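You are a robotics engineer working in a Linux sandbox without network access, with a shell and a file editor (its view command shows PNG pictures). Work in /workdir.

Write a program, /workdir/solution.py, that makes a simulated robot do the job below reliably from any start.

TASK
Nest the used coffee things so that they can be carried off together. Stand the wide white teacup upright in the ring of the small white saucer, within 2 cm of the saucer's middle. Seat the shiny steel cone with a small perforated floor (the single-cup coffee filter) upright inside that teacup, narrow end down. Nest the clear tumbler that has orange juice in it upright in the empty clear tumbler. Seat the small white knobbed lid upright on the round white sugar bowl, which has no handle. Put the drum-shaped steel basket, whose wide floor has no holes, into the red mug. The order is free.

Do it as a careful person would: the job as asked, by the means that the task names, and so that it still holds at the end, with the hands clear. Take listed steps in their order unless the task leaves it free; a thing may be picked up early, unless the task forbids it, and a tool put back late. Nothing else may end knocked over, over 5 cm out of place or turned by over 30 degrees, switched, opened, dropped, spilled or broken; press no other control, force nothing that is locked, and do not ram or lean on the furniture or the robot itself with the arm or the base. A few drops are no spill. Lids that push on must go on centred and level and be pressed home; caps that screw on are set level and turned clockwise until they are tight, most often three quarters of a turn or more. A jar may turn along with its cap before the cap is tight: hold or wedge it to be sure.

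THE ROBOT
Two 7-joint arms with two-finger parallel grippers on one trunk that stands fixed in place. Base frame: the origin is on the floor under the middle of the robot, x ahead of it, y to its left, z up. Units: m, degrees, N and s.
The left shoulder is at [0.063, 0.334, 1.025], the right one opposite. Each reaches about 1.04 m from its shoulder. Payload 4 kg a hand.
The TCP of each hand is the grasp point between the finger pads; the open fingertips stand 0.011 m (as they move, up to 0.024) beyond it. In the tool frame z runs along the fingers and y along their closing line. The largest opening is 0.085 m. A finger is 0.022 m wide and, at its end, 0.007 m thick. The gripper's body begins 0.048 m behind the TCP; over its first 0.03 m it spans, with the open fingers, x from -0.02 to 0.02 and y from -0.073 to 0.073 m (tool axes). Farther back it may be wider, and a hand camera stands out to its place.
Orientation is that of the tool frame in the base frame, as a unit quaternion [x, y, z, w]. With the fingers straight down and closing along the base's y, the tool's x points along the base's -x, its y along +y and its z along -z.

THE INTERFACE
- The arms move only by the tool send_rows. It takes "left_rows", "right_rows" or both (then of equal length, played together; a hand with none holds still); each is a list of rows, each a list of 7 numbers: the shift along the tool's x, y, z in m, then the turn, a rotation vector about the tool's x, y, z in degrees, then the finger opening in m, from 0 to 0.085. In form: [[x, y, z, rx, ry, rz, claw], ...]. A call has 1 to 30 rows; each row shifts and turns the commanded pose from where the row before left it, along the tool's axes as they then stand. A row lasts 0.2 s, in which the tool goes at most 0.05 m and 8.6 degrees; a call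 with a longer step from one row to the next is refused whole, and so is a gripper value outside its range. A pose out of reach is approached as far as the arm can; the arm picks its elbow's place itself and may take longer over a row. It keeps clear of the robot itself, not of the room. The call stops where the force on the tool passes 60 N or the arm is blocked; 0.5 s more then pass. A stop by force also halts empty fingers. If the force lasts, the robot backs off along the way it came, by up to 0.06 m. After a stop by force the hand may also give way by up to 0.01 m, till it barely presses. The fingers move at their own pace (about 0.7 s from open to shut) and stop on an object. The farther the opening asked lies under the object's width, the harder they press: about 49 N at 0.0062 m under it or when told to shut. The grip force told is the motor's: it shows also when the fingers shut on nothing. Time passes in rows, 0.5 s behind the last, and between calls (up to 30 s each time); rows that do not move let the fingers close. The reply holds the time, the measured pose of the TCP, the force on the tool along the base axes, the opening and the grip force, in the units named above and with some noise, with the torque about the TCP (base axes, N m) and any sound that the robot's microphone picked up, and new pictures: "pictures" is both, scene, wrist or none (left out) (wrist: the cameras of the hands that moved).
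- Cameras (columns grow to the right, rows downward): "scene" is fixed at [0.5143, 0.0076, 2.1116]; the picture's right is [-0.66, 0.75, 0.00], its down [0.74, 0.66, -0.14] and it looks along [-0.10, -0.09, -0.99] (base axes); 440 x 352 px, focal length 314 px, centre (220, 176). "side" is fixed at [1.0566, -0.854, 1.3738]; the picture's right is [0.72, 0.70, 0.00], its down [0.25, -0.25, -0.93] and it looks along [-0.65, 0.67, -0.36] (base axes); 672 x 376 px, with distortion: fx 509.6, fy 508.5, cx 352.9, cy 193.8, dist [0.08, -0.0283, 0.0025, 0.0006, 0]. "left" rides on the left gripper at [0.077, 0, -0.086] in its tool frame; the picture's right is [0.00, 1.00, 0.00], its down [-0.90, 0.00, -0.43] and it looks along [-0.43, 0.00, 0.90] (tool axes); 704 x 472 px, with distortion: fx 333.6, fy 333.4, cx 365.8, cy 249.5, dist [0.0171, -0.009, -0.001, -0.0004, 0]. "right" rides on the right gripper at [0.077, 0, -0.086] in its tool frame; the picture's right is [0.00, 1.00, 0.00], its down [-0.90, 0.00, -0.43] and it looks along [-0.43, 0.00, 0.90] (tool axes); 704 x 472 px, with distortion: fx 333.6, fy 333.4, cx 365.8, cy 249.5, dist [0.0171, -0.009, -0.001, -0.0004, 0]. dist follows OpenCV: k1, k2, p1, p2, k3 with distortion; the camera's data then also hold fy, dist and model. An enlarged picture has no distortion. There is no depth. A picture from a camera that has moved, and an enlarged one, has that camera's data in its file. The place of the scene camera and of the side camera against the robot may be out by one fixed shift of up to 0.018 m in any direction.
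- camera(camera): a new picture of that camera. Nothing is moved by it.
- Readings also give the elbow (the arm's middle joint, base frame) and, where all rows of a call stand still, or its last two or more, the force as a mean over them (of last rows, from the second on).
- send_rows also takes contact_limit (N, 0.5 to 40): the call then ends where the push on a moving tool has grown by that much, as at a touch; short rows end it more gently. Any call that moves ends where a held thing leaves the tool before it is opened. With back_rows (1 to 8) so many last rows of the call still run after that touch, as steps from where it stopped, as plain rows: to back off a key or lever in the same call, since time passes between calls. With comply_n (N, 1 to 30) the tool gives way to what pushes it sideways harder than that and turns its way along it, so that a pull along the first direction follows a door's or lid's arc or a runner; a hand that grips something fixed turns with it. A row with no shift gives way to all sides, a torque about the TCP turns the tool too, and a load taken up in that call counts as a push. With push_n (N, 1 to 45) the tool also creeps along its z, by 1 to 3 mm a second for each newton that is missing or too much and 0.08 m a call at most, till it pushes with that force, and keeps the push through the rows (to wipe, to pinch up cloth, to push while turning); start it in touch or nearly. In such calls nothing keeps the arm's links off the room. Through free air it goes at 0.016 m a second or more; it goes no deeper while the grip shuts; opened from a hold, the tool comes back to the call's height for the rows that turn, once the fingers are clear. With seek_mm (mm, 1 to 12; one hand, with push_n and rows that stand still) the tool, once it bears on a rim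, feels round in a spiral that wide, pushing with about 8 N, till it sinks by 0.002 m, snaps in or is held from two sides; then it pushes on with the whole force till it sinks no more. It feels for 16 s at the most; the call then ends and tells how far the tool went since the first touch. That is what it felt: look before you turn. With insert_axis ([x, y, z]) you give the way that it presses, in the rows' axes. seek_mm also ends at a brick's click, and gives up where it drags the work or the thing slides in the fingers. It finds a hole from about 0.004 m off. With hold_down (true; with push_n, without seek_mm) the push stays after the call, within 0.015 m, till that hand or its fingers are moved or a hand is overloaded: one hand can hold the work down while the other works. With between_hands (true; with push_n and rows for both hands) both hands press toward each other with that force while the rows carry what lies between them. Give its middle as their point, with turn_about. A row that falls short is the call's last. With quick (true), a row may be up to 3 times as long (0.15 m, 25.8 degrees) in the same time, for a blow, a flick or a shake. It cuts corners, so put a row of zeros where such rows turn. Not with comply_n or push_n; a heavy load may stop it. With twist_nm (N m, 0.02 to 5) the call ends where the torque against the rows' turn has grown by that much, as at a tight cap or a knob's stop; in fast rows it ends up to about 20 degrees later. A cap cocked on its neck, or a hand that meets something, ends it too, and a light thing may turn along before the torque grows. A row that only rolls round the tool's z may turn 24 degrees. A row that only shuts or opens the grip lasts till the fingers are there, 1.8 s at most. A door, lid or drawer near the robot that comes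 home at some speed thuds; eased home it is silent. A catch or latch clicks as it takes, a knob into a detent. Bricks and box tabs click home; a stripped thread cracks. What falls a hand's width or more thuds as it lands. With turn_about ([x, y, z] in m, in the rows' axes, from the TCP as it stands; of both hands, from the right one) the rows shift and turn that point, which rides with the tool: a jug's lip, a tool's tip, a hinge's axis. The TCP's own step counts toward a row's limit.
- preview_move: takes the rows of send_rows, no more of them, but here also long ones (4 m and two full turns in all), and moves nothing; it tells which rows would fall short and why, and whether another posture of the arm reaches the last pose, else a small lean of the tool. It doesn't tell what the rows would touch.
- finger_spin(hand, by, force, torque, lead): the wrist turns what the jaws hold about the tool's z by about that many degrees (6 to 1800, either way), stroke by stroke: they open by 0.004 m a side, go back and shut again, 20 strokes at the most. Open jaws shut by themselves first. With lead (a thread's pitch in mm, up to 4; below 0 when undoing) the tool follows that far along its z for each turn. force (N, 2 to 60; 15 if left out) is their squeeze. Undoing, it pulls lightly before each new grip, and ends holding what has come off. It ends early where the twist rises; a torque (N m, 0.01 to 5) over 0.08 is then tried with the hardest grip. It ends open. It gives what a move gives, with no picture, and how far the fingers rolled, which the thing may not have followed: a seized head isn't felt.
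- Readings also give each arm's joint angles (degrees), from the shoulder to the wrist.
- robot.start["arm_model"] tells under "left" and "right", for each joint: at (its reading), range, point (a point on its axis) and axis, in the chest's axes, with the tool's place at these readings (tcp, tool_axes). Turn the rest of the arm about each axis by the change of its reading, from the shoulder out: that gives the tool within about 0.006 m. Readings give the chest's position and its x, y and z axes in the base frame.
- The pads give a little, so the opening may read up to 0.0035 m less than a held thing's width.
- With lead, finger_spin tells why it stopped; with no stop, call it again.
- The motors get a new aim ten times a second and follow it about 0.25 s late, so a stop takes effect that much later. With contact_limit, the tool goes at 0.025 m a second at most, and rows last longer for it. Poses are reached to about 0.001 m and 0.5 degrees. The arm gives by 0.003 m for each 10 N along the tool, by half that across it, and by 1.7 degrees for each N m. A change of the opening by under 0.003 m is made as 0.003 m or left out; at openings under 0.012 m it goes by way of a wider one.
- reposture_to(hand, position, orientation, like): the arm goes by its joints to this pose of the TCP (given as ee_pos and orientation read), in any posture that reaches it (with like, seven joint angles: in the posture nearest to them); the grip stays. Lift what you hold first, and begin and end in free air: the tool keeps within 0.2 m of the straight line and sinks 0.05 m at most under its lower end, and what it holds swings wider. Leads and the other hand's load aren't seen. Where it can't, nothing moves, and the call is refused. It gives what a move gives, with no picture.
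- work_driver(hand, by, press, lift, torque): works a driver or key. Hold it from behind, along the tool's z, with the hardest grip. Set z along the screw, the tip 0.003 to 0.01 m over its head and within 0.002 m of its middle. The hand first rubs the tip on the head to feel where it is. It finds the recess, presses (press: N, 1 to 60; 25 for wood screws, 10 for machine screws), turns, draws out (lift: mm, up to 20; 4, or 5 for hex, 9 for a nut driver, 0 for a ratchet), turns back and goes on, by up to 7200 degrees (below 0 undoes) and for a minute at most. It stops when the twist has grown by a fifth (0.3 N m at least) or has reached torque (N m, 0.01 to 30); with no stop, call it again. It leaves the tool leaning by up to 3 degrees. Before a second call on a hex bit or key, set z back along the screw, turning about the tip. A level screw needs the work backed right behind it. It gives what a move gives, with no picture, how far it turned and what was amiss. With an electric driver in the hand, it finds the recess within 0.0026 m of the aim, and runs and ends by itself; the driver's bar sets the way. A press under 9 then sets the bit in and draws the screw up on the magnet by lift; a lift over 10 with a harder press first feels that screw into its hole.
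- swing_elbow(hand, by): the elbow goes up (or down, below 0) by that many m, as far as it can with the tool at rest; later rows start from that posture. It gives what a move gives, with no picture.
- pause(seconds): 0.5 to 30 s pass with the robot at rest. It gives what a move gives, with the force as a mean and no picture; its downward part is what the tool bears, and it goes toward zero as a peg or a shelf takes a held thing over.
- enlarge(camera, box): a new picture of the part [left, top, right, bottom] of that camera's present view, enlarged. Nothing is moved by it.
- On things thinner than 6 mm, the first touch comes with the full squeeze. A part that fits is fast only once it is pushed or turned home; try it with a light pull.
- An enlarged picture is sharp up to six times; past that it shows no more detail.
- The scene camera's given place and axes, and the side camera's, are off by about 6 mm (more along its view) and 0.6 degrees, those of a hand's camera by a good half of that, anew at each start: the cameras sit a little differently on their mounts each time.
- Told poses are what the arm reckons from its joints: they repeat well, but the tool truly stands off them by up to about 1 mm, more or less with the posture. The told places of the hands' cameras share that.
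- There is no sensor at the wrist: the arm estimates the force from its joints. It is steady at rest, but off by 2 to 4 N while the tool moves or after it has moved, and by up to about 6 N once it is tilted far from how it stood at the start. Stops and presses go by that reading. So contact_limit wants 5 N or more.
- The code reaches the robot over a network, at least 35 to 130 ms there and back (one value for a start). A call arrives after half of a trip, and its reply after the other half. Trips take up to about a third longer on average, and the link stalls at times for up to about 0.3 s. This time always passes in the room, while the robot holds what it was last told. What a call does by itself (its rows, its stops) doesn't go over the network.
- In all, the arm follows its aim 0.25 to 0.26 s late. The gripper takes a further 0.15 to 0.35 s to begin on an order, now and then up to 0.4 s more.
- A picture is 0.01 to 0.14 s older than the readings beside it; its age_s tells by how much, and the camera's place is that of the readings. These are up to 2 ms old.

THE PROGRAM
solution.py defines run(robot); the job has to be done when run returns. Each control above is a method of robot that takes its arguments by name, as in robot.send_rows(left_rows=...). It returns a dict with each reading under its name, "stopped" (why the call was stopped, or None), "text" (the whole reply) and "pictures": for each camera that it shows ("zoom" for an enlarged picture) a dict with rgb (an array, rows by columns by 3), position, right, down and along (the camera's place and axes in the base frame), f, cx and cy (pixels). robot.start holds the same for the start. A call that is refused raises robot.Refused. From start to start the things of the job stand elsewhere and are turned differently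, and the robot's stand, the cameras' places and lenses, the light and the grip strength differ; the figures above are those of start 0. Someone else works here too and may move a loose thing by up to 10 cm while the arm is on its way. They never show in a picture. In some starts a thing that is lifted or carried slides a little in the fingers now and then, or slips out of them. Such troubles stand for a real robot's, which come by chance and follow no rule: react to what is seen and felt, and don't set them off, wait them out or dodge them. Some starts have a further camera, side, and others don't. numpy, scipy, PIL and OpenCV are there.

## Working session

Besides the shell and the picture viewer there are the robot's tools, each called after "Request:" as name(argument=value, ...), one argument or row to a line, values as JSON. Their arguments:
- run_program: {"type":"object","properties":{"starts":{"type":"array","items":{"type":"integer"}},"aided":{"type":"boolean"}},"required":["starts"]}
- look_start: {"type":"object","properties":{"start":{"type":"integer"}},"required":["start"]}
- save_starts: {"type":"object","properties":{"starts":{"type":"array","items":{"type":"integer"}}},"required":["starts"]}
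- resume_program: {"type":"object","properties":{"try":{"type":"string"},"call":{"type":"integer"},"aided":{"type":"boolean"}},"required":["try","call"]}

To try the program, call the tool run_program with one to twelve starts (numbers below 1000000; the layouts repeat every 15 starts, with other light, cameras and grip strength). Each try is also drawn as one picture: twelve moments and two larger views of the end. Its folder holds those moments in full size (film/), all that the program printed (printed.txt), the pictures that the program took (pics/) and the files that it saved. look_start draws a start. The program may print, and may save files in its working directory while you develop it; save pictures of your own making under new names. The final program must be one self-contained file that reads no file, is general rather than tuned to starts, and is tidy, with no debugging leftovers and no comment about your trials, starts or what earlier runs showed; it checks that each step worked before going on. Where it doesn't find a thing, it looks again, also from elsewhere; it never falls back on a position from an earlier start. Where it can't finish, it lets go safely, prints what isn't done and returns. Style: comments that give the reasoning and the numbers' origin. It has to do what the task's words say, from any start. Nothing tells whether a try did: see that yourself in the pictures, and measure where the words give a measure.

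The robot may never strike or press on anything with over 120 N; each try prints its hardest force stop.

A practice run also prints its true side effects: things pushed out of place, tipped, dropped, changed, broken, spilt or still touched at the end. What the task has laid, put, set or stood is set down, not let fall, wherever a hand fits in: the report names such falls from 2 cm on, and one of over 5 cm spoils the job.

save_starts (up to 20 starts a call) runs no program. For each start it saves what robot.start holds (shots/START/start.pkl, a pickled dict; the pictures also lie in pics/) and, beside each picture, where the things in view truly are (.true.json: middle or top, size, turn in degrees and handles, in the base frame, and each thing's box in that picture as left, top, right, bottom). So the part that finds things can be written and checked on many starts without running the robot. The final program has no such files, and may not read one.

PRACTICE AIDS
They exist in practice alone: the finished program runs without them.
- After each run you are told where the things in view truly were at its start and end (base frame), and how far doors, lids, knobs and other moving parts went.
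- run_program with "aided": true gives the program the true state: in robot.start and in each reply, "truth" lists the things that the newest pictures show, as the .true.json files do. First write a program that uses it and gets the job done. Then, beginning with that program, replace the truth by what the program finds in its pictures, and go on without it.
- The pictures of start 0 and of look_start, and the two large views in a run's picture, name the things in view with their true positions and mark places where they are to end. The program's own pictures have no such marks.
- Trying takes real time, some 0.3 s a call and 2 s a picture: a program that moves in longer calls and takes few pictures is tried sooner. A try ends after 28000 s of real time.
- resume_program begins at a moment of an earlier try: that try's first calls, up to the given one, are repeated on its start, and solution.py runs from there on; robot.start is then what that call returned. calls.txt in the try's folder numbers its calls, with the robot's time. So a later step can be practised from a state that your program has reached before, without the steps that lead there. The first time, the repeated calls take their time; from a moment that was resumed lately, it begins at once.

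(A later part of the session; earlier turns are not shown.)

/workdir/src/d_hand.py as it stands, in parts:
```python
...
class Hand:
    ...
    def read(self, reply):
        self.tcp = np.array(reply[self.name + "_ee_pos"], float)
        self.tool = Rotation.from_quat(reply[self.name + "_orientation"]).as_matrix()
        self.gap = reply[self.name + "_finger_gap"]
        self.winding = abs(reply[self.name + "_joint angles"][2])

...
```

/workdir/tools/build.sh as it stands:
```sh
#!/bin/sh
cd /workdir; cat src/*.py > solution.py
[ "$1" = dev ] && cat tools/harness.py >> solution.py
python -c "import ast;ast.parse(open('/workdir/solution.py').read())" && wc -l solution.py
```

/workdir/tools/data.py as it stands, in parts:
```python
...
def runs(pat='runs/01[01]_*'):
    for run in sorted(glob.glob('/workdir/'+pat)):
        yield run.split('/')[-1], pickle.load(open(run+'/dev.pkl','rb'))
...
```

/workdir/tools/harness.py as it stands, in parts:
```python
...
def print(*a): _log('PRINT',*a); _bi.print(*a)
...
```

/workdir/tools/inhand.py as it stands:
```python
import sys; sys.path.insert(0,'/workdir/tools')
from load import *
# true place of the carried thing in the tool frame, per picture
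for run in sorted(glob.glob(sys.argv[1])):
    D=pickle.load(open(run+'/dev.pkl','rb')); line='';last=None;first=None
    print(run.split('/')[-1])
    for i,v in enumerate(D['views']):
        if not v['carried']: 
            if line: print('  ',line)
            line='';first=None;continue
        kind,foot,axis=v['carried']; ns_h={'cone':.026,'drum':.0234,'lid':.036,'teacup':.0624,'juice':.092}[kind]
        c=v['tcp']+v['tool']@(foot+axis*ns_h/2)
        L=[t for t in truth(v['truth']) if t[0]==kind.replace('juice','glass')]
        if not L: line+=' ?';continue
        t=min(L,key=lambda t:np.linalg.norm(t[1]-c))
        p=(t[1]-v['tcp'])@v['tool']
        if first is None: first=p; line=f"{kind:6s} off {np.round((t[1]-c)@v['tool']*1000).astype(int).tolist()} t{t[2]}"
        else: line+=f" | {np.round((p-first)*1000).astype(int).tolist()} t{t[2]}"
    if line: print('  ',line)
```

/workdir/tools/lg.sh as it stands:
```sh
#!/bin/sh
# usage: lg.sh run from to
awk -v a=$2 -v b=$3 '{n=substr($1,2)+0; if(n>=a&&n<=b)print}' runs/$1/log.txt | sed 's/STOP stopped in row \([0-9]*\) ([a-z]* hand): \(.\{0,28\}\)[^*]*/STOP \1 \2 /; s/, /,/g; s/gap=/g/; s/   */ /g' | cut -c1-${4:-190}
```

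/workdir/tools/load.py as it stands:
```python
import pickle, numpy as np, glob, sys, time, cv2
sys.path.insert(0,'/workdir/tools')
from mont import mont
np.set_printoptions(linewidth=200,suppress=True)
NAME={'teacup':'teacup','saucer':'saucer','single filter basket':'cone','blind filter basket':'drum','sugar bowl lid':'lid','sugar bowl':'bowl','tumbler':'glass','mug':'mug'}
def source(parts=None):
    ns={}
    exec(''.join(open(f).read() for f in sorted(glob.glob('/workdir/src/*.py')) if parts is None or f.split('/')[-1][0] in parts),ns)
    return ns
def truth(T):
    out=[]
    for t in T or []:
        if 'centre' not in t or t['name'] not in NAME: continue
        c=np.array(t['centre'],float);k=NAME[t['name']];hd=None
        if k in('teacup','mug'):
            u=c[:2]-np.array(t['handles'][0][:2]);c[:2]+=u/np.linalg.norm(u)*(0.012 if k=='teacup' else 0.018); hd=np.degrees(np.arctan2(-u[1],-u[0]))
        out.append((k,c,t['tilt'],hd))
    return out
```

```bash
cd /workdir; tools/build.sh dev
```

```text
1109 solution.py
```

Request:
run_program(
  starts=[47,45,49,53,54,55,56,57,58,59,60,61],
  aided=true,
)

```text
start 47: the program ran to its end; ended at 271 s after 176 calls; force stops 0; side effects: none; picture: runs/015_start47/film.png
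truly, at the start (base frame, m): teacup middle [0.375, 0.248, 0.941], turned -90.0 degrees; saucer middle [0.522, 0.191, 0.92], turned 0.0 degrees; single filter basket middle [0.388, 0.072, 0.923], turned -169.0 degrees; teacup top [0.375, 0.26, 0.917], turned -90.0 degrees; sugar bowl lid middle [0.41, -0.07, 0.928], turned -90.0 degrees; sugar bowl middle [0.547, -0.008, 0.942], turned -71.0 degrees; tumbler middle [0.477, -0.186, 0.956], turned 99.0 degrees; tumbler middle [0.457, -0.319, 0.956], turned -105.0 degrees; blind filter basket middle [0.57, -0.25, 0.922], turned -90.0 degrees; mug middle [0.493, -0.491, 0.957], turned -54.0 degrees
truly, at the end (base frame, m): teacup middle [0.525, 0.18, 0.947], turned -88.0 degrees; saucer middle [0.522, 0.191, 0.92], turned 0.0 degrees; single filter basket middle [0.524, 0.191, 0.936], turned -167.0 degrees; teacup top [0.524, 0.192, 0.923], turned -88.0 degrees; sugar bowl lid middle [0.548, -0.009, 0.986], turned -75.0 degrees; sugar bowl middle [0.547, -0.008, 0.942], turned -71.0 degrees; tumbler middle [0.456, -0.319, 1.031], turned 84.0 degrees; tumbler middle [0.457, -0.32, 0.956], turned -108.0 degrees; blind filter basket middle [0.483, -0.476, 0.965], turned -90.0 degrees; mug middle [0.493, -0.491, 0.957], turned -54.0 degrees; grinder brush middle [0.627, 0.651, 0.92], turned -88.0 degrees; sponge middle [0.645, -0.67, 0.926]; teaspoon middle [0.645, 0.47, 0.917], turned -87.0 degrees; steel milk jug middle [0.71, -0.54, 0.965], turned 110.0 degrees
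truly, parts that move: power button slides from 0 (shut) to 2 (open) mm: -0 at the start, -0 to -0 on the way, -0 at the end; one-cup button slides from 0 (shut) to 2 (open) mm: -0 at the start, -0 to -0 on the way, -0 at the end; grind size dial turns from 0 (shut) to 120 (open) degrees: 60 at the start, 60 to 60 on the way, 60 at the end; two-cup button slides from 0 (shut) to 2 (open) mm: -0 at the start, -0 to -0 on the way, -0 at the end; hot water button slides from 0 (shut) to 2 (open) mm: -0 at the start, -0 to -0 on the way, -0 at the end; kitchen scale tare button slides from 0 (shut) to 2 (open) mm: -0 at the start, -0 to -0 on the way, -0 at the end; steam knob turns from 0 (shut) to 90 (open) degrees: 0 at the start, 0 to 0 on the way, 0 at the end; steam wand turns from 0 (shut) to 38 (open) degrees: -0 at the start, -0 to -0 on the way, -0 at the end

start 45: the program ran to its end; ended at 283 s after 191 calls; force stops 0; side effects: none; picture: runs/015_start45/film.png
truly, at the start (base frame, m): teacup middle [0.485, 0.399, 0.941], turned -90.0 degrees; saucer middle [0.645, 0.253, 0.92], turned -50.0 degrees; single filter basket middle [0.48, 0.199, 0.923], turned -100.0 degrees; teacup top [0.485, 0.411, 0.917], turned -90.0 degrees; sugar bowl lid middle [0.481, -0.026, 0.928], turned 36.0 degrees; sugar bowl middle [0.634, 0.049, 0.942], turned 65.0 degrees; tumbler middle [0.555, -0.194, 0.956], turned 64.0 degrees; tumbler middle [0.481, -0.442, 0.956], turned -146.0 degrees; blind filter basket middle [0.643, -0.087, 0.922], turned -84.0 degrees; mug middle [0.55, -0.573, 0.957], turned -174.0 degrees
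truly, at the end (base frame, m): teacup middle [0.648, 0.247, 0.947], turned -102.0 degrees; saucer middle [0.645, 0.253, 0.92], turned -50.0 degrees; single filter basket middle [0.651, 0.258, 0.936], turned -100.0 degrees; teacup top [0.65, 0.258, 0.923], turned -102.0 degrees; sugar bowl lid middle [0.634, 0.048, 0.986], turned 36.0 degrees; sugar bowl middle [0.634, 0.049, 0.942], turned 65.0 degrees; tumbler middle [0.479, -0.444, 1.03], turned 49.0 degrees; tumbler middle [0.479, -0.444, 0.956], turned -149.0 degrees; blind filter basket middle [0.568, -0.571, 0.966], turned -114.0 degrees; mug middle [0.55, -0.573, 0.957], turned -174.0 degrees
truly, parts that move: power button slides from 0 (shut) to 2 (open) mm: -0 at the start, -0 to -0 on the way, -0 at the end; one-cup button slides from 0 (shut) to 2 (open) mm: -0 at the start, -0 to -0 on the way, -0 at the end; two-cup button slides from 0 (shut) to 2 (open) mm: -0 at the start, -0 to -0 on the way, -0 at the end; hot water button slides from 0 (shut) to 2 (open) mm: -0 at the start, -0 to -0 on the way, -0 at the end; grind size dial turns from 0 (shut) to 120 (open) degrees: 60 at the start, 60 to 60 on the way, 60 at the end; steam knob turns from 0 (shut) to 90 (open) degrees: 0 at the start, 0 to 0 on the way, 0 at the end; kitchen scale tare button slides from 0 (shut) to 2 (open) mm: -0 at the start, -0 to -0 on the way, -0 at the end; steam wand turns from 0 (shut) to 38 (open) degrees: -0 at the start, -0 to -0 on the way, -0 at the end

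start 49: the program ran to its end; ended at 294 s after 197 calls; force stops 0; side effects: none; picture: runs/015_start49/film.png
truly, at the start (base frame, m): teacup middle [0.447, 0.538, 0.941], turned -90.0 degrees; saucer middle [0.669, 0.279, 0.92], turned -89.0 degrees; single filter basket middle [0.449, 0.158, 0.923], turned 78.0 degrees; teacup top [0.447, 0.55, 0.917], turned -90.0 degrees; sugar bowl lid middle [0.478, 0.044, 0.928], turned -144.0 degrees; sugar bowl middle [0.6, 0.03, 0.942], turned -90.0 degrees; tumbler middle [0.446, -0.113, 0.956], turned 73.0 degrees; tumbler middle [0.481, -0.452, 0.956], turned -17.0 degrees; blind filter basket middle [0.603, -0.088, 0.922], turned 113.0 degrees; mug middle [0.595, -0.29, 0.957], turned -155.0 degrees
truly, at the end (base frame, m): teacup middle [0.666, 0.271, 0.947], turned -106.0 degrees; saucer middle [0.669, 0.279, 0.92], turned -89.0 degrees; single filter basket middle [0.671, 0.284, 0.936], turned 79.0 degrees; teacup top [0.67, 0.283, 0.923], turned -106.0 degrees; sugar bowl lid middle [0.601, 0.03, 0.986], turned -144.0 degrees; sugar bowl middle [0.6, 0.03, 0.942], turned -90.0 degrees; tumbler middle [0.481, -0.452, 1.03], turned 58.0 degrees; tumbler middle [0.481, -0.452, 0.956], turned -17.0 degrees; blind filter basket middle [0.611, -0.282, 0.965], turned 156.0 degrees; mug middle [0.595, -0.29, 0.957], turned -155.0 degrees; teaspoon middle [0.695, 0.57, 0.917], turned -87.0 degrees
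truly, parts that move: hot water button slides from 0 (shut) to 2 (open) mm: -0 at the start, -0 to -0 on the way, -0 at the end; grind size dial turns from 0 (shut) to 120 (open) degrees: 60 at the start, 60 to 60 on the way, 60 at the end; steam knob turns from 0 (shut) to 90 (open) degrees: 0 at the start, 0 to 0 on the way, 0 at the end; kitchen scale tare button slides from 0 (shut) to 2 (open) mm: -0 at the start, -0 to -0 on the way, -0 at the end; steam wand turns from 0 (shut) to 38 (open) degrees: -0 at the start, -0 to -0 on the way, -0 at the end

start 53: the program ran to its end; ended at 273 s after 176 calls; force stops 0; side effects: none; picture: runs/015_start53/film.png
truly, at the start (base frame, m): teacup middle [0.536, 0.519, 0.941], turned -90.0 degrees; saucer middle [0.58, 0.18, 0.92], turned -90.0 degrees; single filter basket middle [0.614, 0.041, 0.923], turned -49.0 degrees; teacup top [0.536, 0.531, 0.917], turned -90.0 degrees; sugar bowl lid middle [0.443, 0.032, 0.928], turned -89.0 degrees; sugar bowl middle [0.594, -0.123, 0.942], turned 4.0 degrees; tumbler middle [0.49, -0.188, 0.956], turned -179.0 degrees; tumbler middle [0.629, -0.404, 0.956], turned -150.0 degrees; blind filter basket middle [0.62, -0.239, 0.922], turned -3.0 degrees; mug middle [0.531, -0.555, 0.957], turned 33.0 degrees
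truly, at the end (base frame, m): teacup middle [0.579, 0.17, 0.947], turned -103.0 degrees; saucer middle [0.58, 0.18, 0.92], turned -90.0 degrees; single filter basket middle [0.581, 0.181, 0.936], turned -49.0 degrees; teacup top [0.581, 0.182, 0.923], turned -103.0 degrees; sugar bowl lid middle [0.593, -0.123, 0.986], turned -89.0 degrees; sugar bowl middle [0.594, -0.123, 0.942], turned 4.0 degrees; tumbler middle [0.627, -0.406, 1.03], turned 166.0 degrees; tumbler middle [0.627, -0.405, 0.956], turned -146.0 degrees; blind filter basket middle [0.516, -0.565, 0.965], turned 27.0 degrees; mug middle [0.531, -0.555, 0.957], turned 33.0 degrees; grinder brush middle [0.677, 0.651, 0.92], turned -88.0 degrees; sponge middle [0.695, -0.67, 0.926]
truly, parts that move: power button slides from 0 (shut) to 2 (open) mm: -0 at the start, -0 to -0 on the way, -0 at the end; grind size dial turns from 0 (shut) to 120 (open) degrees: 60 at the start, 60 to 60 on the way, 60 at the end; kitchen scale tare button slides from 0 (shut) to 2 (open) mm: -0 at the start, -0 to -0 on the way, -0 at the end; steam knob turns from 0 (shut) to 90 (open) degrees: 0 at the start, 0 to 0 on the way, 0 at the end; steam wand turns from 0 (shut) to 38 (open) degrees: -0 at the start, -0 to -0 on the way, -0 at the end

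start 54: the program ran to its end; ended at 274 s after 176 calls; force stops 0; side effects: none; picture: runs/015_start54/film.png
truly, at the start (base frame, m): teacup middle [0.631, 0.483, 0.941], turned -90.0 degrees; saucer middle [0.506, 0.295, 0.92], turned 90.0 degrees; single filter basket middle [0.553, 0.086, 0.923], turned 147.0 degrees; teacup top [0.631, 0.495, 0.917], turned -90.0 degrees; sugar bowl lid middle [0.51, -0.02, 0.928], turned -90.0 degrees; sugar bowl middle [0.67, 0.043, 0.942], turned 3.0 degrees; tumbler middle [0.497, -0.129, 0.956], turned 117.0 degrees; tumbler middle [0.524, -0.485, 0.956], turned -161.0 degrees; blind filter basket middle [0.655, -0.145, 0.922], turned 147.0 degrees; mug middle [0.635, -0.333, 0.957], turned 4.0 degrees
truly, at the end (base frame, m): teacup middle [0.506, 0.283, 0.947], turned -92.0 degrees; saucer middle [0.506, 0.295, 0.92], turned 90.0 degrees; single filter basket middle [0.507, 0.294, 0.936], turned 150.0 degrees; teacup top [0.506, 0.295, 0.923], turned -92.0 degrees; sugar bowl lid middle [0.671, 0.043, 0.986], turned -75.0 degrees; sugar bowl middle [0.67, 0.043, 0.942], turned 3.0 degrees; tumbler middle [0.524, -0.484, 1.03], turned 102.0 degrees; tumbler middle [0.524, -0.485, 0.956], turned -160.0 degrees; blind filter basket middle [0.62, -0.334, 0.935], turned 139.0 degrees; mug middle [0.635, -0.333, 0.957], turned 4.0 degrees
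truly, parts that move: power button slides from 0 (shut) to 2 (open) mm: -0 at the start, -0 to -0 on the way, -0 at the end; one-cup button slides from 0 (shut) to 2 (open) mm: -0 at the start, -0 to -0 on the way, -0 at the end; two-cup button slides from 0 (shut) to 2 (open) mm: -0 at the start, -0 to -0 on the way, -0 at the end; hot water button slides from 0 (shut) to 2 (open) mm: -0 at the start, -0 to -0 on the way, -0 at the end; grind size dial turns from 0 (shut) to 120 (open) degrees: 60 at the start, 60 to 60 on the way, 60 at the end; steam knob turns from 0 (shut) to 90 (open) degrees: 0 at the start, 0 to 0 on the way, 0 at the end; kitchen scale tare button slides from 0 (shut) to 2 (open) mm: -0 at the start, -0 to -0 on the way, -0 at the end; steam wand turns from 0 (shut) to 38 (open) degrees: -0 at the start, -0 to -0 on the way, -0 at the end

start 55: the program ran to its end; ended at 258 s after 175 calls; force stops 0; side effects: none; picture: runs/015_start55/film.png
truly, at the start (base frame, m): teacup middle [0.537, 0.575, 0.941], turned -90.0 degrees; saucer middle [0.487, 0.4, 0.92], turned -42.0 degrees; single filter basket middle [0.574, 0.039, 0.923], turned -158.0 degrees; teacup top [0.537, 0.587, 0.917], turned -90.0 degrees; sugar bowl lid middle [0.513, 0.203, 0.928], turned -21.0 degrees; sugar bowl middle [0.609, -0.072, 0.942], turned -97.0 degrees; tumbler middle [0.466, -0.128, 0.956], turned -75.0 degrees; tumbler middle [0.445, -0.403, 0.956], turned -107.0 degrees; blind filter basket middle [0.611, -0.189, 0.922], turned -51.0 degrees; mug middle [0.585, -0.462, 0.957], turned -36.0 degrees
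truly, at the end (base frame, m): teacup middle [0.485, 0.39, 0.947], turned -106.0 degrees; saucer middle [0.487, 0.4, 0.92], turned -42.0 degrees; single filter basket middle [0.489, 0.402, 0.936], turned -143.0 degrees; teacup top [0.489, 0.401, 0.923], turned -106.0 degrees; sugar bowl lid middle [0.609, -0.072, 0.986], turned -21.0 degrees; sugar bowl middle [0.609, -0.072, 0.942], turned -97.0 degrees; tumbler middle [0.445, -0.404, 1.03], turned -90.0 degrees; tumbler middle [0.445, -0.405, 0.956], turned -108.0 degrees; blind filter basket middle [0.571, -0.452, 0.965], turned -3.0 degrees; mug middle [0.585, -0.462, 0.957], turned -36.0 degrees; sponge middle [0.695, -0.62, 0.926]; teaspoon middle [0.695, 0.52, 0.917], turned -87.0 degrees; grinder brush middle [0.677, 0.701, 0.92], turned -88.0 degrees
truly, parts that move: power button slides from 0 (shut) to 2 (open) mm: -0 at the start, -0 to -0 on the way, -0 at the end; one-cup button slides from 0 (shut) to 2 (open) mm: -0 at the start, -0 to -0 on the way, -0 at the end; two-cup button slides from 0 (shut) to 2 (open) mm: -0 at the start, -0 to -0 on the way, -0 at the end; hot water button slides from 0 (shut) to 2 (open) mm: -0 at the start, -0 to -0 on the way, -0 at the end; grind size dial turns from 0 (shut) to 120 (open) degrees: 60 at the start, 60 to 60 on the way, 60 at the end; kitchen scale tare button slides from 0 (shut) to 2 (open) mm: -0 at the start, -0 to -0 on the way, -0 at the end; steam knob turns from 0 (shut) to 90 (open) degrees: 0 at the start, 0 to 0 on the way, 0 at the end; top drawer slides from 0 (shut) to 475 (open) mm: 0 at the start, 0 to 0 on the way, 0 at the end

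start 56: the program ran to its end; ended at 271 s after 178 calls; force stops 0; side effects: none; picture: runs/015_start56/film.png
truly, at the start (base frame, m): teacup middle [0.445, 0.489, 0.941], turned -90.0 degrees; saucer middle [0.458, 0.301, 0.92], turned -82.0 degrees; single filter basket middle [0.569, 0.083, 0.923], turned -94.0 degrees; teacup top [0.445, 0.501, 0.917], turned -90.0 degrees; sugar bowl lid middle [0.451, -0.02, 0.928], turned -1.0 degrees; sugar bowl middle [0.455, 0.152, 0.942], turned -4.0 degrees; tumbler middle [0.455, -0.159, 0.956], turned 72.0 degrees; tumbler middle [0.441, -0.421, 0.956], turned -19.0 degrees; blind filter basket middle [0.618, -0.169, 0.922], turned -84.0 degrees; mug middle [0.586, -0.464, 0.957], turned 27.0 degrees
truly, at the end (base frame, m): teacup middle [0.457, 0.288, 0.947], turned -90.0 degrees; saucer middle [0.458, 0.301, 0.92], turned -82.0 degrees; single filter basket middle [0.458, 0.299, 0.936], turned -94.0 degrees; teacup top [0.457, 0.3, 0.923], turned -90.0 degrees; sugar bowl lid middle [0.455, 0.152, 0.986], turned -1.0 degrees; sugar bowl middle [0.455, 0.152, 0.942], turned -4.0 degrees; tumbler middle [0.441, -0.419, 1.03], turned 57.0 degrees; tumbler middle [0.441, -0.419, 0.956], turned -19.0 degrees; blind filter basket middle [0.57, -0.472, 0.964], turned -99.0 degrees; mug middle [0.586, -0.464, 0.957], turned 27.0 degrees; sponge middle [0.695, -0.62, 0.926]; teaspoon middle [0.695, 0.52, 0.917], turned -87.0 degrees; grinder brush middle [0.677, 0.701, 0.92], turned -88.0 degrees
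truly, parts that move: power button slides from 0 (shut) to 2 (open) mm: -0 at the start, -0 to -0 on the way, -0 at the end; one-cup button slides from 0 (shut) to 2 (open) mm: -0 at the start, -0 to -0 on the way, -0 at the end; two-cup button slides from 0 (shut) to 2 (open) mm: -0 at the start, -0 to -0 on the way, -0 at the end; hot water button slides from 0 (shut) to 2 (open) mm: -0 at the start, -0 to -0 on the way, -0 at the end; grind size dial turns from 0 (shut) to 120 (open) degrees: 60 at the start, 60 to 60 on the way, 60 at the end; kitchen scale tare button slides from 0 (shut) to 2 (open) mm: -0 at the start, -0 to -0 on the way, -0 at the end; steam knob turns from 0 (shut) to 90 (open) degrees: 0 at the start, 0 to 0 on the way, 0 at the end; steam wand turns from 0 (shut) to 38 (open) degrees: -0 at the start, -0 to -0 on the way, -0 at the end

start 57: the program ran to its end; ended at 276 s after 192 calls; force stops 0; side effects: none; picture: runs/015_start57/film.png
truly, at the start (base frame, m): teacup middle [0.613, 0.372, 0.941], turned -90.0 degrees; saucer middle [0.737, 0.223, 0.92], turned -91.0 degrees; single filter basket middle [0.502, 0.141, 0.923], turned 131.0 degrees; teacup top [0.613, 0.384, 0.917], turned -90.0 degrees; sugar bowl lid middle [0.559, 0.0, 0.928], turned -111.0 degrees; sugar bowl middle [0.672, 0.018, 0.942], turned -179.0 degrees; tumbler middle [0.52, -0.138, 0.956], turned -127.0 degrees; tumbler middle [0.655, -0.394, 0.956], turned 166.0 degrees; blind filter basket middle [0.673, -0.151, 0.922], turned -80.0 degrees; mug middle [0.494, -0.415, 0.957], turned -173.0 degrees
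truly, at the end (base frame, m): teacup middle [0.738, 0.217, 0.947], turned -87.0 degrees; saucer middle [0.737, 0.223, 0.92], turned -91.0 degrees; single filter basket middle [0.738, 0.229, 0.936], turned 130.0 degrees; teacup top [0.737, 0.229, 0.923], turned -87.0 degrees; sugar bowl lid middle [0.673, 0.018, 0.986], turned -111.0 degrees; sugar bowl middle [0.672, 0.018, 0.942], turned -178.0 degrees; tumbler middle [0.655, -0.394, 1.03], turned -142.0 degrees; tumbler middle [0.655, -0.394, 0.956], turned 167.0 degrees; blind filter basket middle [0.515, -0.412, 0.935], turned -99.0 degrees; mug middle [0.494, -0.415, 0.957], turned -173.0 degrees
truly, parts that move: power button slides from 0 (shut) to 2 (open) mm: -0 at the start, -0 to -0 on the way, -0 at the end; one-cup button slides from 0 (shut) to 2 (open) mm: -0 at the start, -0 to -0 on the way, -0 at the end; two-cup button slides from 0 (shut) to 2 (open) mm: -0 at the start, -0 to -0 on the way, -0 at the end; hot water button slides from 0 (shut) to 2 (open) mm: -0 at the start, -0 to -0 on the way, -0 at the end; grind size dial turns from 0 (shut) to 120 (open) degrees: 60 at the start, 60 to 60 on the way, 60 at the end; steam knob turns from 0 (shut) to 90 (open) degrees: 0 at the start, 0 to 0 on the way, 0 at the end; kitchen scale tare button slides from 0 (shut) to 2 (open) mm: -0 at the start, -0 to -0 on the way, -0 at the end; grind button slides from 0 (shut) to 2 (open) mm: -0 at the start, -0 to -0 on the way, -0 at the end
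Setback: the lid is not where it was.
Setback: the drum basket is no longer in the hand.

start 58: the program ran to its end; ended at 262 s after 176 calls; force stops 0; side effects: none; picture: runs/015_start58/film.png
truly, at the start (base frame, m): teacup middle [0.492, 0.46, 0.941], turned -90.0 degrees; saucer middle [0.58, 0.28, 0.92], turned -90.0 degrees; single filter basket middle [0.472, -0.011, 0.923], turned 105.0 degrees; teacup top [0.492, 0.472, 0.917], turned -90.0 degrees; sugar bowl lid middle [0.622, -0.07, 0.928], turned -99.0 degrees; sugar bowl middle [0.595, 0.054, 0.942], turned 25.0 degrees; tumbler middle [0.418, -0.131, 0.956], turned -90.0 degrees; tumbler middle [0.452, -0.239, 0.956], turned 83.0 degrees; blind filter basket middle [0.516, -0.137, 0.922], turned -22.0 degrees; mug middle [0.605, -0.39, 0.957], turned -75.0 degrees
truly, at the end (base frame, m): teacup middle [0.578, 0.269, 0.947], turned -103.0 degrees; saucer middle [0.58, 0.28, 0.92], turned -90.0 degrees; single filter basket middle [0.581, 0.281, 0.936], turned 91.0 degrees; teacup top [0.581, 0.281, 0.923], turned -103.0 degrees; sugar bowl lid middle [0.595, 0.053, 0.986], turned -99.0 degrees; sugar bowl middle [0.595, 0.054, 0.942], turned 25.0 degrees; tumbler middle [0.451, -0.242, 1.03], turned -117.0 degrees; tumbler middle [0.451, -0.243, 0.956], turned 84.0 degrees; blind filter basket middle [0.601, -0.374, 0.965], turned -18.0 degrees; mug middle [0.605, -0.391, 0.957], turned -75.0 degrees; sponge middle [0.695, -0.57, 0.926]; teaspoon middle [0.695, 0.57, 0.917], turned -87.0 degrees
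truly, parts that move: one-cup button slides from 0 (shut) to 2 (open) mm: -0 at the start, -0 to -0 on the way, -0 at the end; two-cup button slides from 0 (shut) to 2 (open) mm: -0 at the start, -0 to -0 on the way, -0 at the end; hot water button slides from 0 (shut) to 2 (open) mm: -0 at the start, -0 to -0 on the way, -0 at the end; grind size dial turns from 0 (shut) to 120 (open) degrees: 60 at the start, 60 to 60 on the way, 60 at the end; kitchen scale tare button slides from 0 (shut) to 2 (open) mm: -0 at the start, -0 to -0 on the way, -0 at the end; steam knob turns from 0 (shut) to 90 (open) degrees: 0 at the start, 0 to 0 on the way, 0 at the end; steam wand turns from 0 (shut) to 38 (open) degrees: -0 at the start, -0 to -0 on the way, -0 at the end

start 59: the program ran to its end; ended at 264 s after 182 calls; force stops 0; side effects: none; picture: runs/015_start59/film.png
truly, at the start (base frame, m): teacup middle [0.611, 0.563, 0.941], turned -90.0 degrees; saucer middle [0.564, 0.288, 0.92], turned -177.0 degrees; single filter basket middle [0.467, 0.145, 0.923], turned -175.0 degrees; teacup top [0.611, 0.575, 0.917], turned -90.0 degrees; sugar bowl lid middle [0.482, -0.004, 0.928], turned 148.0 degrees; sugar bowl middle [0.619, 0.115, 0.942], turned 6.0 degrees; tumbler middle [0.451, -0.122, 0.956], turned 23.0 degrees; tumbler middle [0.567, -0.228, 0.956], turned -85.0 degrees; blind filter basket middle [0.609, -0.076, 0.922], turned 42.0 degrees; mug middle [0.477, -0.482, 0.957], turned 9.0 degrees
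truly, at the end (base frame, m): teacup middle [0.564, 0.281, 0.947], turned -106.0 degrees; saucer middle [0.564, 0.288, 0.92], turned -177.0 degrees; single filter basket middle [0.567, 0.294, 0.936], turned -177.0 degrees; teacup top [0.567, 0.293, 0.923], turned -106.0 degrees; sugar bowl lid middle [0.619, 0.115, 0.986], turned 163.0 degrees; sugar bowl middle [0.619, 0.115, 0.942], turned 6.0 degrees; tumbler middle [0.567, -0.227, 1.03], turned 23.0 degrees; tumbler middle [0.567, -0.227, 0.956], turned -85.0 degrees; blind filter basket middle [0.462, -0.486, 0.935], turned 28.0 degrees; mug middle [0.477, -0.483, 0.957], turned 9.0 degrees; sponge middle [0.695, -0.57, 0.926]; teaspoon middle [0.695, 0.57, 0.917], turned -87.0 degrees
truly, parts that move: one-cup button slides from 0 (shut) to 2 (open) mm: -0 at the start, -0 to -0 on the way, -0 at the end; power button slides from 0 (shut) to 2 (open) mm: -0 at the start, -0 to -0 on the way, -0 at the end; two-cup button slides from 0 (shut) to 2 (open) mm: -0 at the start, -0 to -0 on the way, -0 at the end; hot water button slides from 0 (shut) to 2 (open) mm: -0 at the start, -0 to -0 on the way, -0 at the end; grind size dial turns from 0 (shut) to 120 (open) degrees: 60 at the start, 60 to 60 on the way, 60 at the end; kitchen scale tare button slides from 0 (shut) to 2 (open) mm: -0 at the start, -0 to -0 on the way, -0 at the end; steam knob turns from 0 (shut) to 90 (open) degrees: 0 at the start, 0 to 0 on the way, 0 at the end; steam wand turns from 0 (shut) to 38 (open) degrees: -0 at the start, -0 to -0 on the way, -0 at the end

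start 60: the program ran to its end; ended at 275 s after 187 calls; force stops 0; side effects: none; picture: runs/015_start60/film.png
truly, at the start (base frame, m): teacup middle [0.485, 0.399, 0.941], turned -90.0 degrees; saucer middle [0.645, 0.253, 0.92], turned -50.0 degrees; single filter basket middle [0.48, 0.199, 0.923], turned -100.0 degrees; teacup top [0.485, 0.411, 0.917], turned -90.0 degrees; sugar bowl lid middle [0.481, -0.026, 0.928], turned 36.0 degrees; sugar bowl middle [0.634, 0.049, 0.942], turned 65.0 degrees; tumbler middle [0.555, -0.194, 0.956], turned 64.0 degrees; tumbler middle [0.481, -0.442, 0.956], turned -146.0 degrees; blind filter basket middle [0.643, -0.087, 0.922], turned -84.0 degrees; mug middle [0.55, -0.573, 0.957], turned -174.0 degrees
truly, at the end (base frame, m): teacup middle [0.643, 0.243, 0.947], turned -107.0 degrees; saucer middle [0.645, 0.253, 0.92], turned -50.0 degrees; single filter basket middle [0.647, 0.255, 0.936], turned -99.0 degrees; teacup top [0.647, 0.255, 0.923], turned -107.0 degrees; sugar bowl lid middle [0.635, 0.049, 0.986], turned 36.0 degrees; sugar bowl middle [0.634, 0.049, 0.942], turned 65.0 degrees; tumbler middle [0.479, -0.44, 1.033], turned 48.0 degrees; tumbler middle [0.483, -0.441, 0.956], turned -147.0 degrees; blind filter basket middle [0.568, -0.571, 0.965], turned -112.0 degrees; mug middle [0.55, -0.573, 0.957], turned -174.0 degrees
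truly, parts that move: steam knob turns from 0 (shut) to 90 (open) degrees: 0 at the start, 0 to 0 on the way, 0 at the end; kitchen scale tare button slides from 0 (shut) to 2 (open) mm: -0 at the start, -0 to -0 on the way, -0 at the end; steam wand turns from 0 (shut) to 38 (open) degrees: -0 at the start, -0 to -0 on the way, -0 at the end
Setback: the drum basket is not where it was.

start 61: the program ran to its end; ended at 274 s after 175 calls; force stops 0; side effects: none; picture: runs/015_start61/film.png
truly, at the start (base frame, m): teacup middle [0.473, 0.188, 0.941], turned -90.0 degrees; saucer middle [0.654, 0.212, 0.92], turned 103.0 degrees; single filter basket middle [0.557, 0.039, 0.923], turned -105.0 degrees; teacup top [0.473, 0.2, 0.917], turned -90.0 degrees; sugar bowl lid middle [0.51, -0.084, 0.928], turned 13.0 degrees; sugar bowl middle [0.662, -0.07, 0.942], turned -175.0 degrees; tumbler middle [0.476, -0.23, 0.956], turned -169.0 degrees; tumbler middle [0.586, -0.554, 0.956], turned 171.0 degrees; blind filter basket middle [0.668, -0.179, 0.922], turned -117.0 degrees; mug middle [0.683, -0.319, 0.957], turned 42.0 degrees
truly, at the end (base frame, m): teacup middle [0.656, 0.202, 0.947], turned -92.0 degrees; saucer middle [0.654, 0.212, 0.92], turned 103.0 degrees; single filter basket middle [0.657, 0.215, 0.936], turned -90.0 degrees; teacup top [0.656, 0.214, 0.923], turned -92.0 degrees; sugar bowl lid middle [0.662, -0.069, 0.986], turned 13.0 degrees; sugar bowl middle [0.662, -0.07, 0.942], turned -175.0 degrees; tumbler middle [0.586, -0.552, 1.03], turned 176.0 degrees; tumbler middle [0.586, -0.552, 0.956], turned 171.0 degrees; blind filter basket middle [0.67, -0.331, 0.965], turned -71.0 degrees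; mug middle [0.683, -0.319, 0.957], turned 42.0 degrees
truly, parts that move: power button slides from 0 (shut) to 2 (open) mm: -0 at the start, -0 to -0 on the way, -0 at the end; one-cup button slides from 0 (shut) to 2 (open) mm: -0 at the start, -0 to -0 on the way, -0 at the end; two-cup button slides from 0 (shut) to 2 (open) mm: -0 at the start, -0 to -0 on the way, -0 at the end; grind size dial turns from 0 (shut) to 120 (open) degrees: 60 at the start, 60 to 60 on the way, 60 at the end; hot water button slides from 0 (shut) to 2 (open) mm: -0 at the start, -0 to -0 on the way, -0 at the end; kitchen scale tare button slides from 0 (shut) to 2 (open) mm: -0 at the start, -0 to -0 on the way, -0 at the end; grind button slides from 0 (shut) to 2 (open) mm: -0 at the start, -0 to -0 on the way, -0 at the end; steam wand turns from 0 (shut) to 38 (open) degrees: -0 at the start, -0 to -0 on the way, -0 at the end
```

```bash
cd /workdir; cat > tools/ends.py <<'E'
import sys,re; sys.path.insert(0,'/workdir/tools')
from data import *
for name,D in runs(sys.argv[1]):
    last={}
    for v in D['views']:
        T=truth(v['truth'])
        for t in T:
            k=t[0]
            if k=='glass': k='juice' if t[1][2]>1.0 else 'glass'
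            last[k]=t
    s=name[-4:].lstrip('tar')+' '
    for k,h in(('teacup','saucer'),('cone','teacup'),('lid','bowl'),('drum','mug'),('juice','glass')):
        if k in last: s+=f"{k} {np.linalg.norm((last[k][1]-last[h][1])[:2])*1000:.0f}/{last[k][1][2]*1000-910:.0f}/{last[k][2]}° "
    s+=f"g{last['glass'][2]}° "
    log=open('/workdir/runs/'+name+'/log.txt').read()
    s+='retry '+','.join(m for m in re.findall(r'LOWER (\w+) put False',log))
    print(s)
E
python tools/ends.py 'runs/015_*'; for r in 60 57; do echo == $r; grep -n "PRINT" runs/015_start$r/log.txt; done; python tools/inhand.py 'runs/015_*' | head -40
```

```text
45 teacup 8/37/0° cone 1/26/0° lid 1/76/0° drum 0/56/2° juice 0/120/0° g0° retry teacup,teacup
47 teacup 3/37/0° cone 1/26/0° lid 1/76/0° drum 1/55/0° juice 1/121/1° g0° retry 
49 teacup 4/37/0° cone 2/26/0° lid 1/76/0° drum 1/55/0° juice 0/120/1° g0° retry teacup,teacup,teacup
53 teacup 2/37/0° cone 1/26/0° lid 1/76/0° drum 0/55/2° juice 1/120/2° g0° retry 
54 teacup 0/37/0° cone 1/26/0° lid 1/76/0° drum 3/25/14° juice 1/120/1° g0° retry 
55 teacup 2/37/0° cone 1/26/0° lid 0/76/0° drum 1/55/4° juice 1/120/1° g0° retry 
56 teacup 1/37/0° cone 1/26/0° lid 0/76/0° drum 0/54/1° juice 0/120/1° g0° retry 
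57 teacup 6/37/0° cone 0/26/0° lid 1/76/0° drum 3/25/14° juice 0/120/0° g0° retry 
58 teacup 1/37/0° cone 1/26/0° lid 1/76/0° drum 1/55/9° juice 1/120/2° g0° retry 
59 teacup 6/37/0° cone 2/26/0° lid 0/76/0° drum 3/25/14° juice 0/120/0° g0° retry drum
60 teacup 2/37/0° cone 1/26/0° lid 1/76/0° drum 0/55/1° juice 4/123/7° g0° retry 
61 teacup 3/37/0° cone 1/26/0° lid 1/76/0° drum 0/55/2° juice 0/120/0° g0° retry 
== 60
115:[110 181.3] PRINT Setback: the drum basket is not where it was.
== 57
90:[87 148.2] PRINT Setback: the lid is not where it was.
142:[136 204.9] PRINT Setback: the drum basket is no longer in the hand.
015_start45
   teacup off [0, -1, 0] t0 | [1, 0, 0] t0 | [1, 0, 1] t0 | [1, 0, 0] t2 | [0, -1, 0] t1 | [1, 0, 0] t2 | [0, 0, 1] t0 | [0, -1, 0] t3
   cone   off [0, 0, 0] t1 | [0, 0, 0] t1 | [0, 0, 0] t1 | [0, 0, -1] t1
   lid    off [0, 1, 0] t0 | [-1, -1, 1] t0 | [0, 0, 0] t0
   drum   off [-1, 0, 0] t1 | [0, 0, 0] t1 | [0, 0, 0] t1 | [0, 0, 1] t1
   juice  off [1, 0, 0] t0 | [0, 0, -1] t0 | [0, 0, 0] t0
015_start47
   teacup off [2, -2, 3] t2 | [-1, 0, 0] t2 | [0, 0, 0] t1
   cone   off [1, 0, 1] t0 | [0, 0, -1] t0 | [0, -1, -1] t0 | [0, -1, -1] t1
   lid    off [0, 1, 0] t0 | [0, 0, 0] t0 | [0, -1, 0] t0 | [-2, 0, 4] t0
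   drum   off [-1, 1, 0] t1 | [0, 0, 0] t1 | [0, 0, 0] t1 | [0, 0, 0] t1
   juice  off [0, 1, 1] t0 | [0, 0, 0] t0 | [-1, 0, 0] t1
015_start49
   teacup off [1, -2, -1] t0 | [-1, -1, 0] t0 | [-1, -1, 1] t0 | [0, -1, 0] t2 | [0, -1, 0] t1 | [-1, -1, 0] t3 | [0, -1, 1] t0 | [-1, -1, 0] t3 | [-1, -1, 1] t1
   cone   off [-1, -1, -1] t2 | [0, 0, 0] t2 | [0, 0, 0] t2 | [0, 0, 0] t1
   lid    off [0, 0, 0] t0 | [-1, 0, 0] t0 | [-1, 0, 0] t1
   drum   off [-1, -1, 0] t0 | [1, 0, 0] t0 | [0, 0, 1] t0 | [0, 0, 0] t2
   juice  off [-1, 0, 0] t0 | [0, 0, 1] t0 | [1, 0, 0] t0
015_start53
   teacup off [1, -1, 0] t0 | [0, 0, 1] t0 | [0, 0, 4] t1
   cone   off [0, 0, 0] t2 | [0, 0, 0] t2 | [0, -1, 0] t2 | [0, -1, 0] t1
   lid    off [1, -1, 1] t0 | [0, 1, 0] t0 | [0, 0, 0] t1
   drum   off [0, 0, 0] t0 | [-1, 0, -1] t0 | [0, -1, 0] t1 | [-1, -1, 0] t1
   juice  off [0, 0, 0] t0 | [0, 0, 0] t0 | [0, -1, 0] t0
015_start54
   teacup off [-2, -1, 1] t0 | [1, 0, 0] t0 | [0, 0, 0] t1
   cone   off [-1, 0, 1] t1 | [0, 0, 0] t1 | [0, 1, 0] t1 | [0, 1, -1] t1
   lid    off [0, -1, 1] t0 | [0, 1, 0] t0 | [1, 1, 0] t1
   drum   off [0, -2, 0] t0 | [0, 1, 0] t0 | [0, 1, 0] t1 | [3, 1, 2] t11
   juice  off [1, 0, 1] t0 | [0, 0, 0] t0 | [0, 0, -1] t0
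015_start55
   teacup off [0, -2, 0] t0 | [0, 1, 0] t0 | [0, 0, 0] t0
   cone   off [-1, 1, -1] t1 | [0, 1, 0] t1 | [0, 0, 0] t1 | [0, -1, 0] t2
   lid    off [-1, 0, 0] t0 | [0, 0, 0] t0 | [0, 1, 0] t0
   drum   off [-1, 0, 0] t1 | [1, 1, 0] t1 | [1, 0, 0] t0 | [2, 1, 1] t4
   juice  off [0, -1, 0] t0 | [0, 0, 0] t0 | [0, 0, 0] t0
015_start56
   teacup off [0, 0, 0] t0 | [0, 0, 0] t1 | [1, 0, 0] t1
   cone   off [0, 1, -1] t0 | [0, 0, 0] t0 | [0, 0, 0] t0 | [0, 0, 0] t2
   lid    off [0, -1, -1] t0 | [0, 0, 1] t0 | [1, 1, 1] t0
```

```bash
cd /workdir; for r in 60; do echo == $r; n=$(grep "PLAN juice" runs/015_start$r/log.txt | head -1 | sed 's/\[\([0-9]*\) .*/\1/'); tools/lg.sh 015_start$r $((n+12)) $((n+27)) 260 | sed 's/ j=\[[^]]*\]//'; done; n=$(grep "no longer" runs/015_start57/log.txt | head -1 | sed 's/\[\([0-9]*\) .*/\1/'); echo == 57;  tools/lg.sh 015_start57 $((n-12)) $((n+14)) 230 | sed 's/ j=\[[^]]*\]//'
```

```text
== 60
[153 232.0] r move<travel n=11 p=[0.4076,-0.442,1.0857] g0.078 gf=40.6 F=[0.6,0.2,-2.7] *glass [0.409,-0.442,1.065] tilt 1 foot 1.019
[154 232.0] fit check_load<put juice v[55] score 0.49 moved [-0.2,-0.9,0.1] tilt 1.3 | err [-0.6,-0.3,0.1] true tilt 1
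[154 232.0] fit confirm<put glass v[55] score 0.57 moved [0.0,0.2,0.0] tilt 0.0 | err [-0.3,-0.5,-0.5] true tilt 0
[155 234.3] r move<travel n=3 p=[0.4798,-0.4414,1.0871] g0.078 gf=40.1 F=[-0.6,0.3,-2.2] *glass [0.481,-0.442,1.066] tilt 1 foot 1.02
[156 235.0] r move<lower n=1 p=[0.4789,-0.4418,1.0745] g0.078 gf=41.0 F=[-0.9,0.3,-1.9] *glass [0.481,-0.442,1.054] tilt 1 foot 1.007
[157 238.3] r feel<lower n=19 p=[0.4796,-0.4418,1.0563] g0.078 gf=40.4 F=[-2.0,-0.2,-1.8] STOP 13 the force on the tool change *glass [0.481,-0.442,1.036] tilt 1 foot 0.989
[157 238.3] LOWER juice put True [0.2,0.1,6.2]
[158 242.0] r bed_in<put n=16 p=[0.4797,-0.4422,1.0554] g0.078 gf=40.3 F=[-0.6,2.2,0.0] *glass [0.483,-0.442,1.035] tilt 3 foot 0.987 *glass [0.483,-0.441,0.957] tilt 1 foot 0.91
[159 243.6] r fingers<let_go n=3 p=[0.48,-0.4421,1.0543] g0.0852 gf=0.0 F=[0.5,0.7,0.8] *glass [0.479,-0.44,1.033] tilt 7 foot 0.98 *glass [0.483,-0.441,0.956] tilt 0 foot 0.91
[160 245.3] r move<let_go n=5 p=[0.4791,-0.4419,1.1023] g0.0852 gf=0.1 F=[0.3,0.1,-0.2] 
[161 246.0] r move<rise n=1 p=[0.4795,-0.4422,1.12] g0.0852 gf=0.1 F=[0.2,-0.2,-0.5] 
[162 247.6] r move<travel n=5 p=[0.4309,-0.4301,1.1849] g0.0852 gf=0.1 F=[0.3,1.1,-0.7] 
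[164 248.6] r move<travel n=2 p=[0.3594,-0.4112,1.185] g0.0852 gf=0.0 F=[-0.5,0.2,-1.4] 
[165 248.6] fit inspect<transfer juice v[56,57] score 0.75 moved [-2.3,1.7,0.8] tilt 6.7 | err [-0.6,-0.8,-2.7] true tilt 7
[166 250.7] r move<travel n=2 p=[0.4309,-0.4294,1.1862] g0.0852 gf=0.1 F=[0.4,1.0,-0.9] 
[168 252.5] r move<travel n=2 p=[0.3608,-0.4108,1.1851] g0.0852 gf=0.1 F=[-1.3,1.0,-0.6] 
== 57
[124 189.4] r feel<take n=6 p=[0.6742,-0.1507,0.9389] g0.0204 gf=0.1 F=[1.1,0.6,0.2] 
[125 191.0] r fingers<take n=3 p=[0.6742,-0.1506,0.9393] g0.0377 gf=0.0 F=[1.6,0.4,1.2] *drum [0.674,-0.151,0.922] tilt 1 foot 0.91
[126 192.3] r move<lift n=4 p=[0.6737,-0.1509,0.9591] g0.0377 gf=0.0 F=[1.5,0.7,-0.2] *drum [0.673,-0.151,0.942] tilt 1 foot 0.93
[127 192.3] fit check_load<lift drum v[45] score 0.54 moved [-0.2,-0.5,0.4] tilt 1.8 | err [0.0,-0.4,-0.5] true tilt 1
[128 194.3] r move<lift n=5 p=[0.6739,-0.1509,1.0498] g0.0377 gf=0.1 F=[1.5,0.3,-1.4] *drum [0.673,-0.151,1.033] tilt 1 foot 1.02
[129 194.3] fit check_load<lift drum v[46] score 0.57 moved [-0.7,-0.5,-1.4] tilt 0.9 | err [-0.4,-0.8,-1.2] true tilt 1
[130 198.0] r move<travel n=13 p=[0.4405,-0.414,1.0498] g0.0377 gf=0.0 F=[0.8,1.1,-0.5] *drum [0.44,-0.414,1.033] tilt 1 foot 1.02
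[131 198.0] fit check_load<put drum v[47] score 0.53 moved [-2.5,0.6,-1.6] tilt 2.2 | err [-3.7,0.3,-3.8] true tilt 1
[131 198.0] fit confirm<put mug v[47] score 0.61 moved [-0.7,-0.2,0.0] tilt 0.0 | err [-0.3,-0.5,0.1] true tilt 0
[132 199.8] r move<travel n=3 p=[0.5155,-0.4126,1.0514] g0.0377 gf=0.1 F=[0.7,-0.1,-0.1] *drum [0.515,-0.413,1.034] tilt 3 foot 1.021
[133 200.6] r move<lower n=1 p=[0.5145,-0.4132,1.044] g0.0377 gf=0.0 F=[1.9,0.1,-0.2] *drum [0.514,-0.413,1.027] tilt 3 foot 1.013
[134 203.5] r feel<lower n=13 p=[0.5151,-0.4133,1.0088] g0.0349 gf=0.0 F=[0.9,0.6,0.2] STOP 12 the force on the tool change *drum [0.515,-0.413,0.957] tilt 20 foot 0.934
[135 203.5] fit check_load<lower drum v[48] score 0.29 moved [-0.8,1.7,-9.2] tilt 4.9 | err [-4.1,0.4,41.8] true tilt 14
[136 204.9] r move<rise n=2 p=[0.5148,-0.4135,1.0438] g0.02 gf=0.0 F=[0.6,0.1,-0.5] *drum [0.515,-0.412,0.935] tilt 14 foot 0.912
[136 204.9] PRINT Setback: the drum basket is no longer in the hand.
[137 206.8] r move<travel n=6 p=[0.2795,-0.4125,1.1497] g0.0853 gf=0.2 F=[2.0,-0.3,0.9] 
[139 208.8] r move<travel n=3 p=[0.3771,-0.3503,1.15] g0.0853 gf=0.2 F=[0.6,0.5,1.0] 
[141 210.8] r move<travel n=3 p=[0.4271,-0.4373,1.15] g0.0853 gf=0.0 F=[1.3,-0.1,0.7] 
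[142 210.8] search drum NONE [49,50,51]
[143 212.8] r move<travel n=2 p=[0.4614,-0.4055,1.0962] g0.0853 gf=0.1 F=[1.9,0.8,0.0] 
[145 214.6] r move<travel n=2 p=[0.3891,-0.3908,1.0967] g0.0853 gf=0.0 F=[2.1,0.1,0.0] 
[146 214.6] fit confirm<inspect mug v[52,53] score 0.88 moved [0.7,0.0,0.0] tilt 0.0 | err [0.5,-0.5,0.1] true tilt 0
[146 214.6] PLAN juice right 195 0 1 [180. 0. -0.]
[147 217.1] r move<travel n=7 p=[0.519,-0.1365,1.0653] g0.0853 gf=0.0 F=[0.9,1.1,-0.2] 
[148 217.1] fit confirm<take juice v[54] score 0.71 moved [-0.4,-0.8,0.0] tilt 0.0 | err [-0.3,0.0,-0.4] true tilt 0
[149 218.2] r move<take n=2 p=[0.5193,-0.1385,1.0267] g0.0853 gf=0.0 F=[0.5,1.4,0.7] 
[150 218.2] fit confirm<take juice v[55] score 0.63 moved [-0.1,0.2,0.0] tilt 0.0 | err [-0.4,0.2,-0.4] true tilt 0
```

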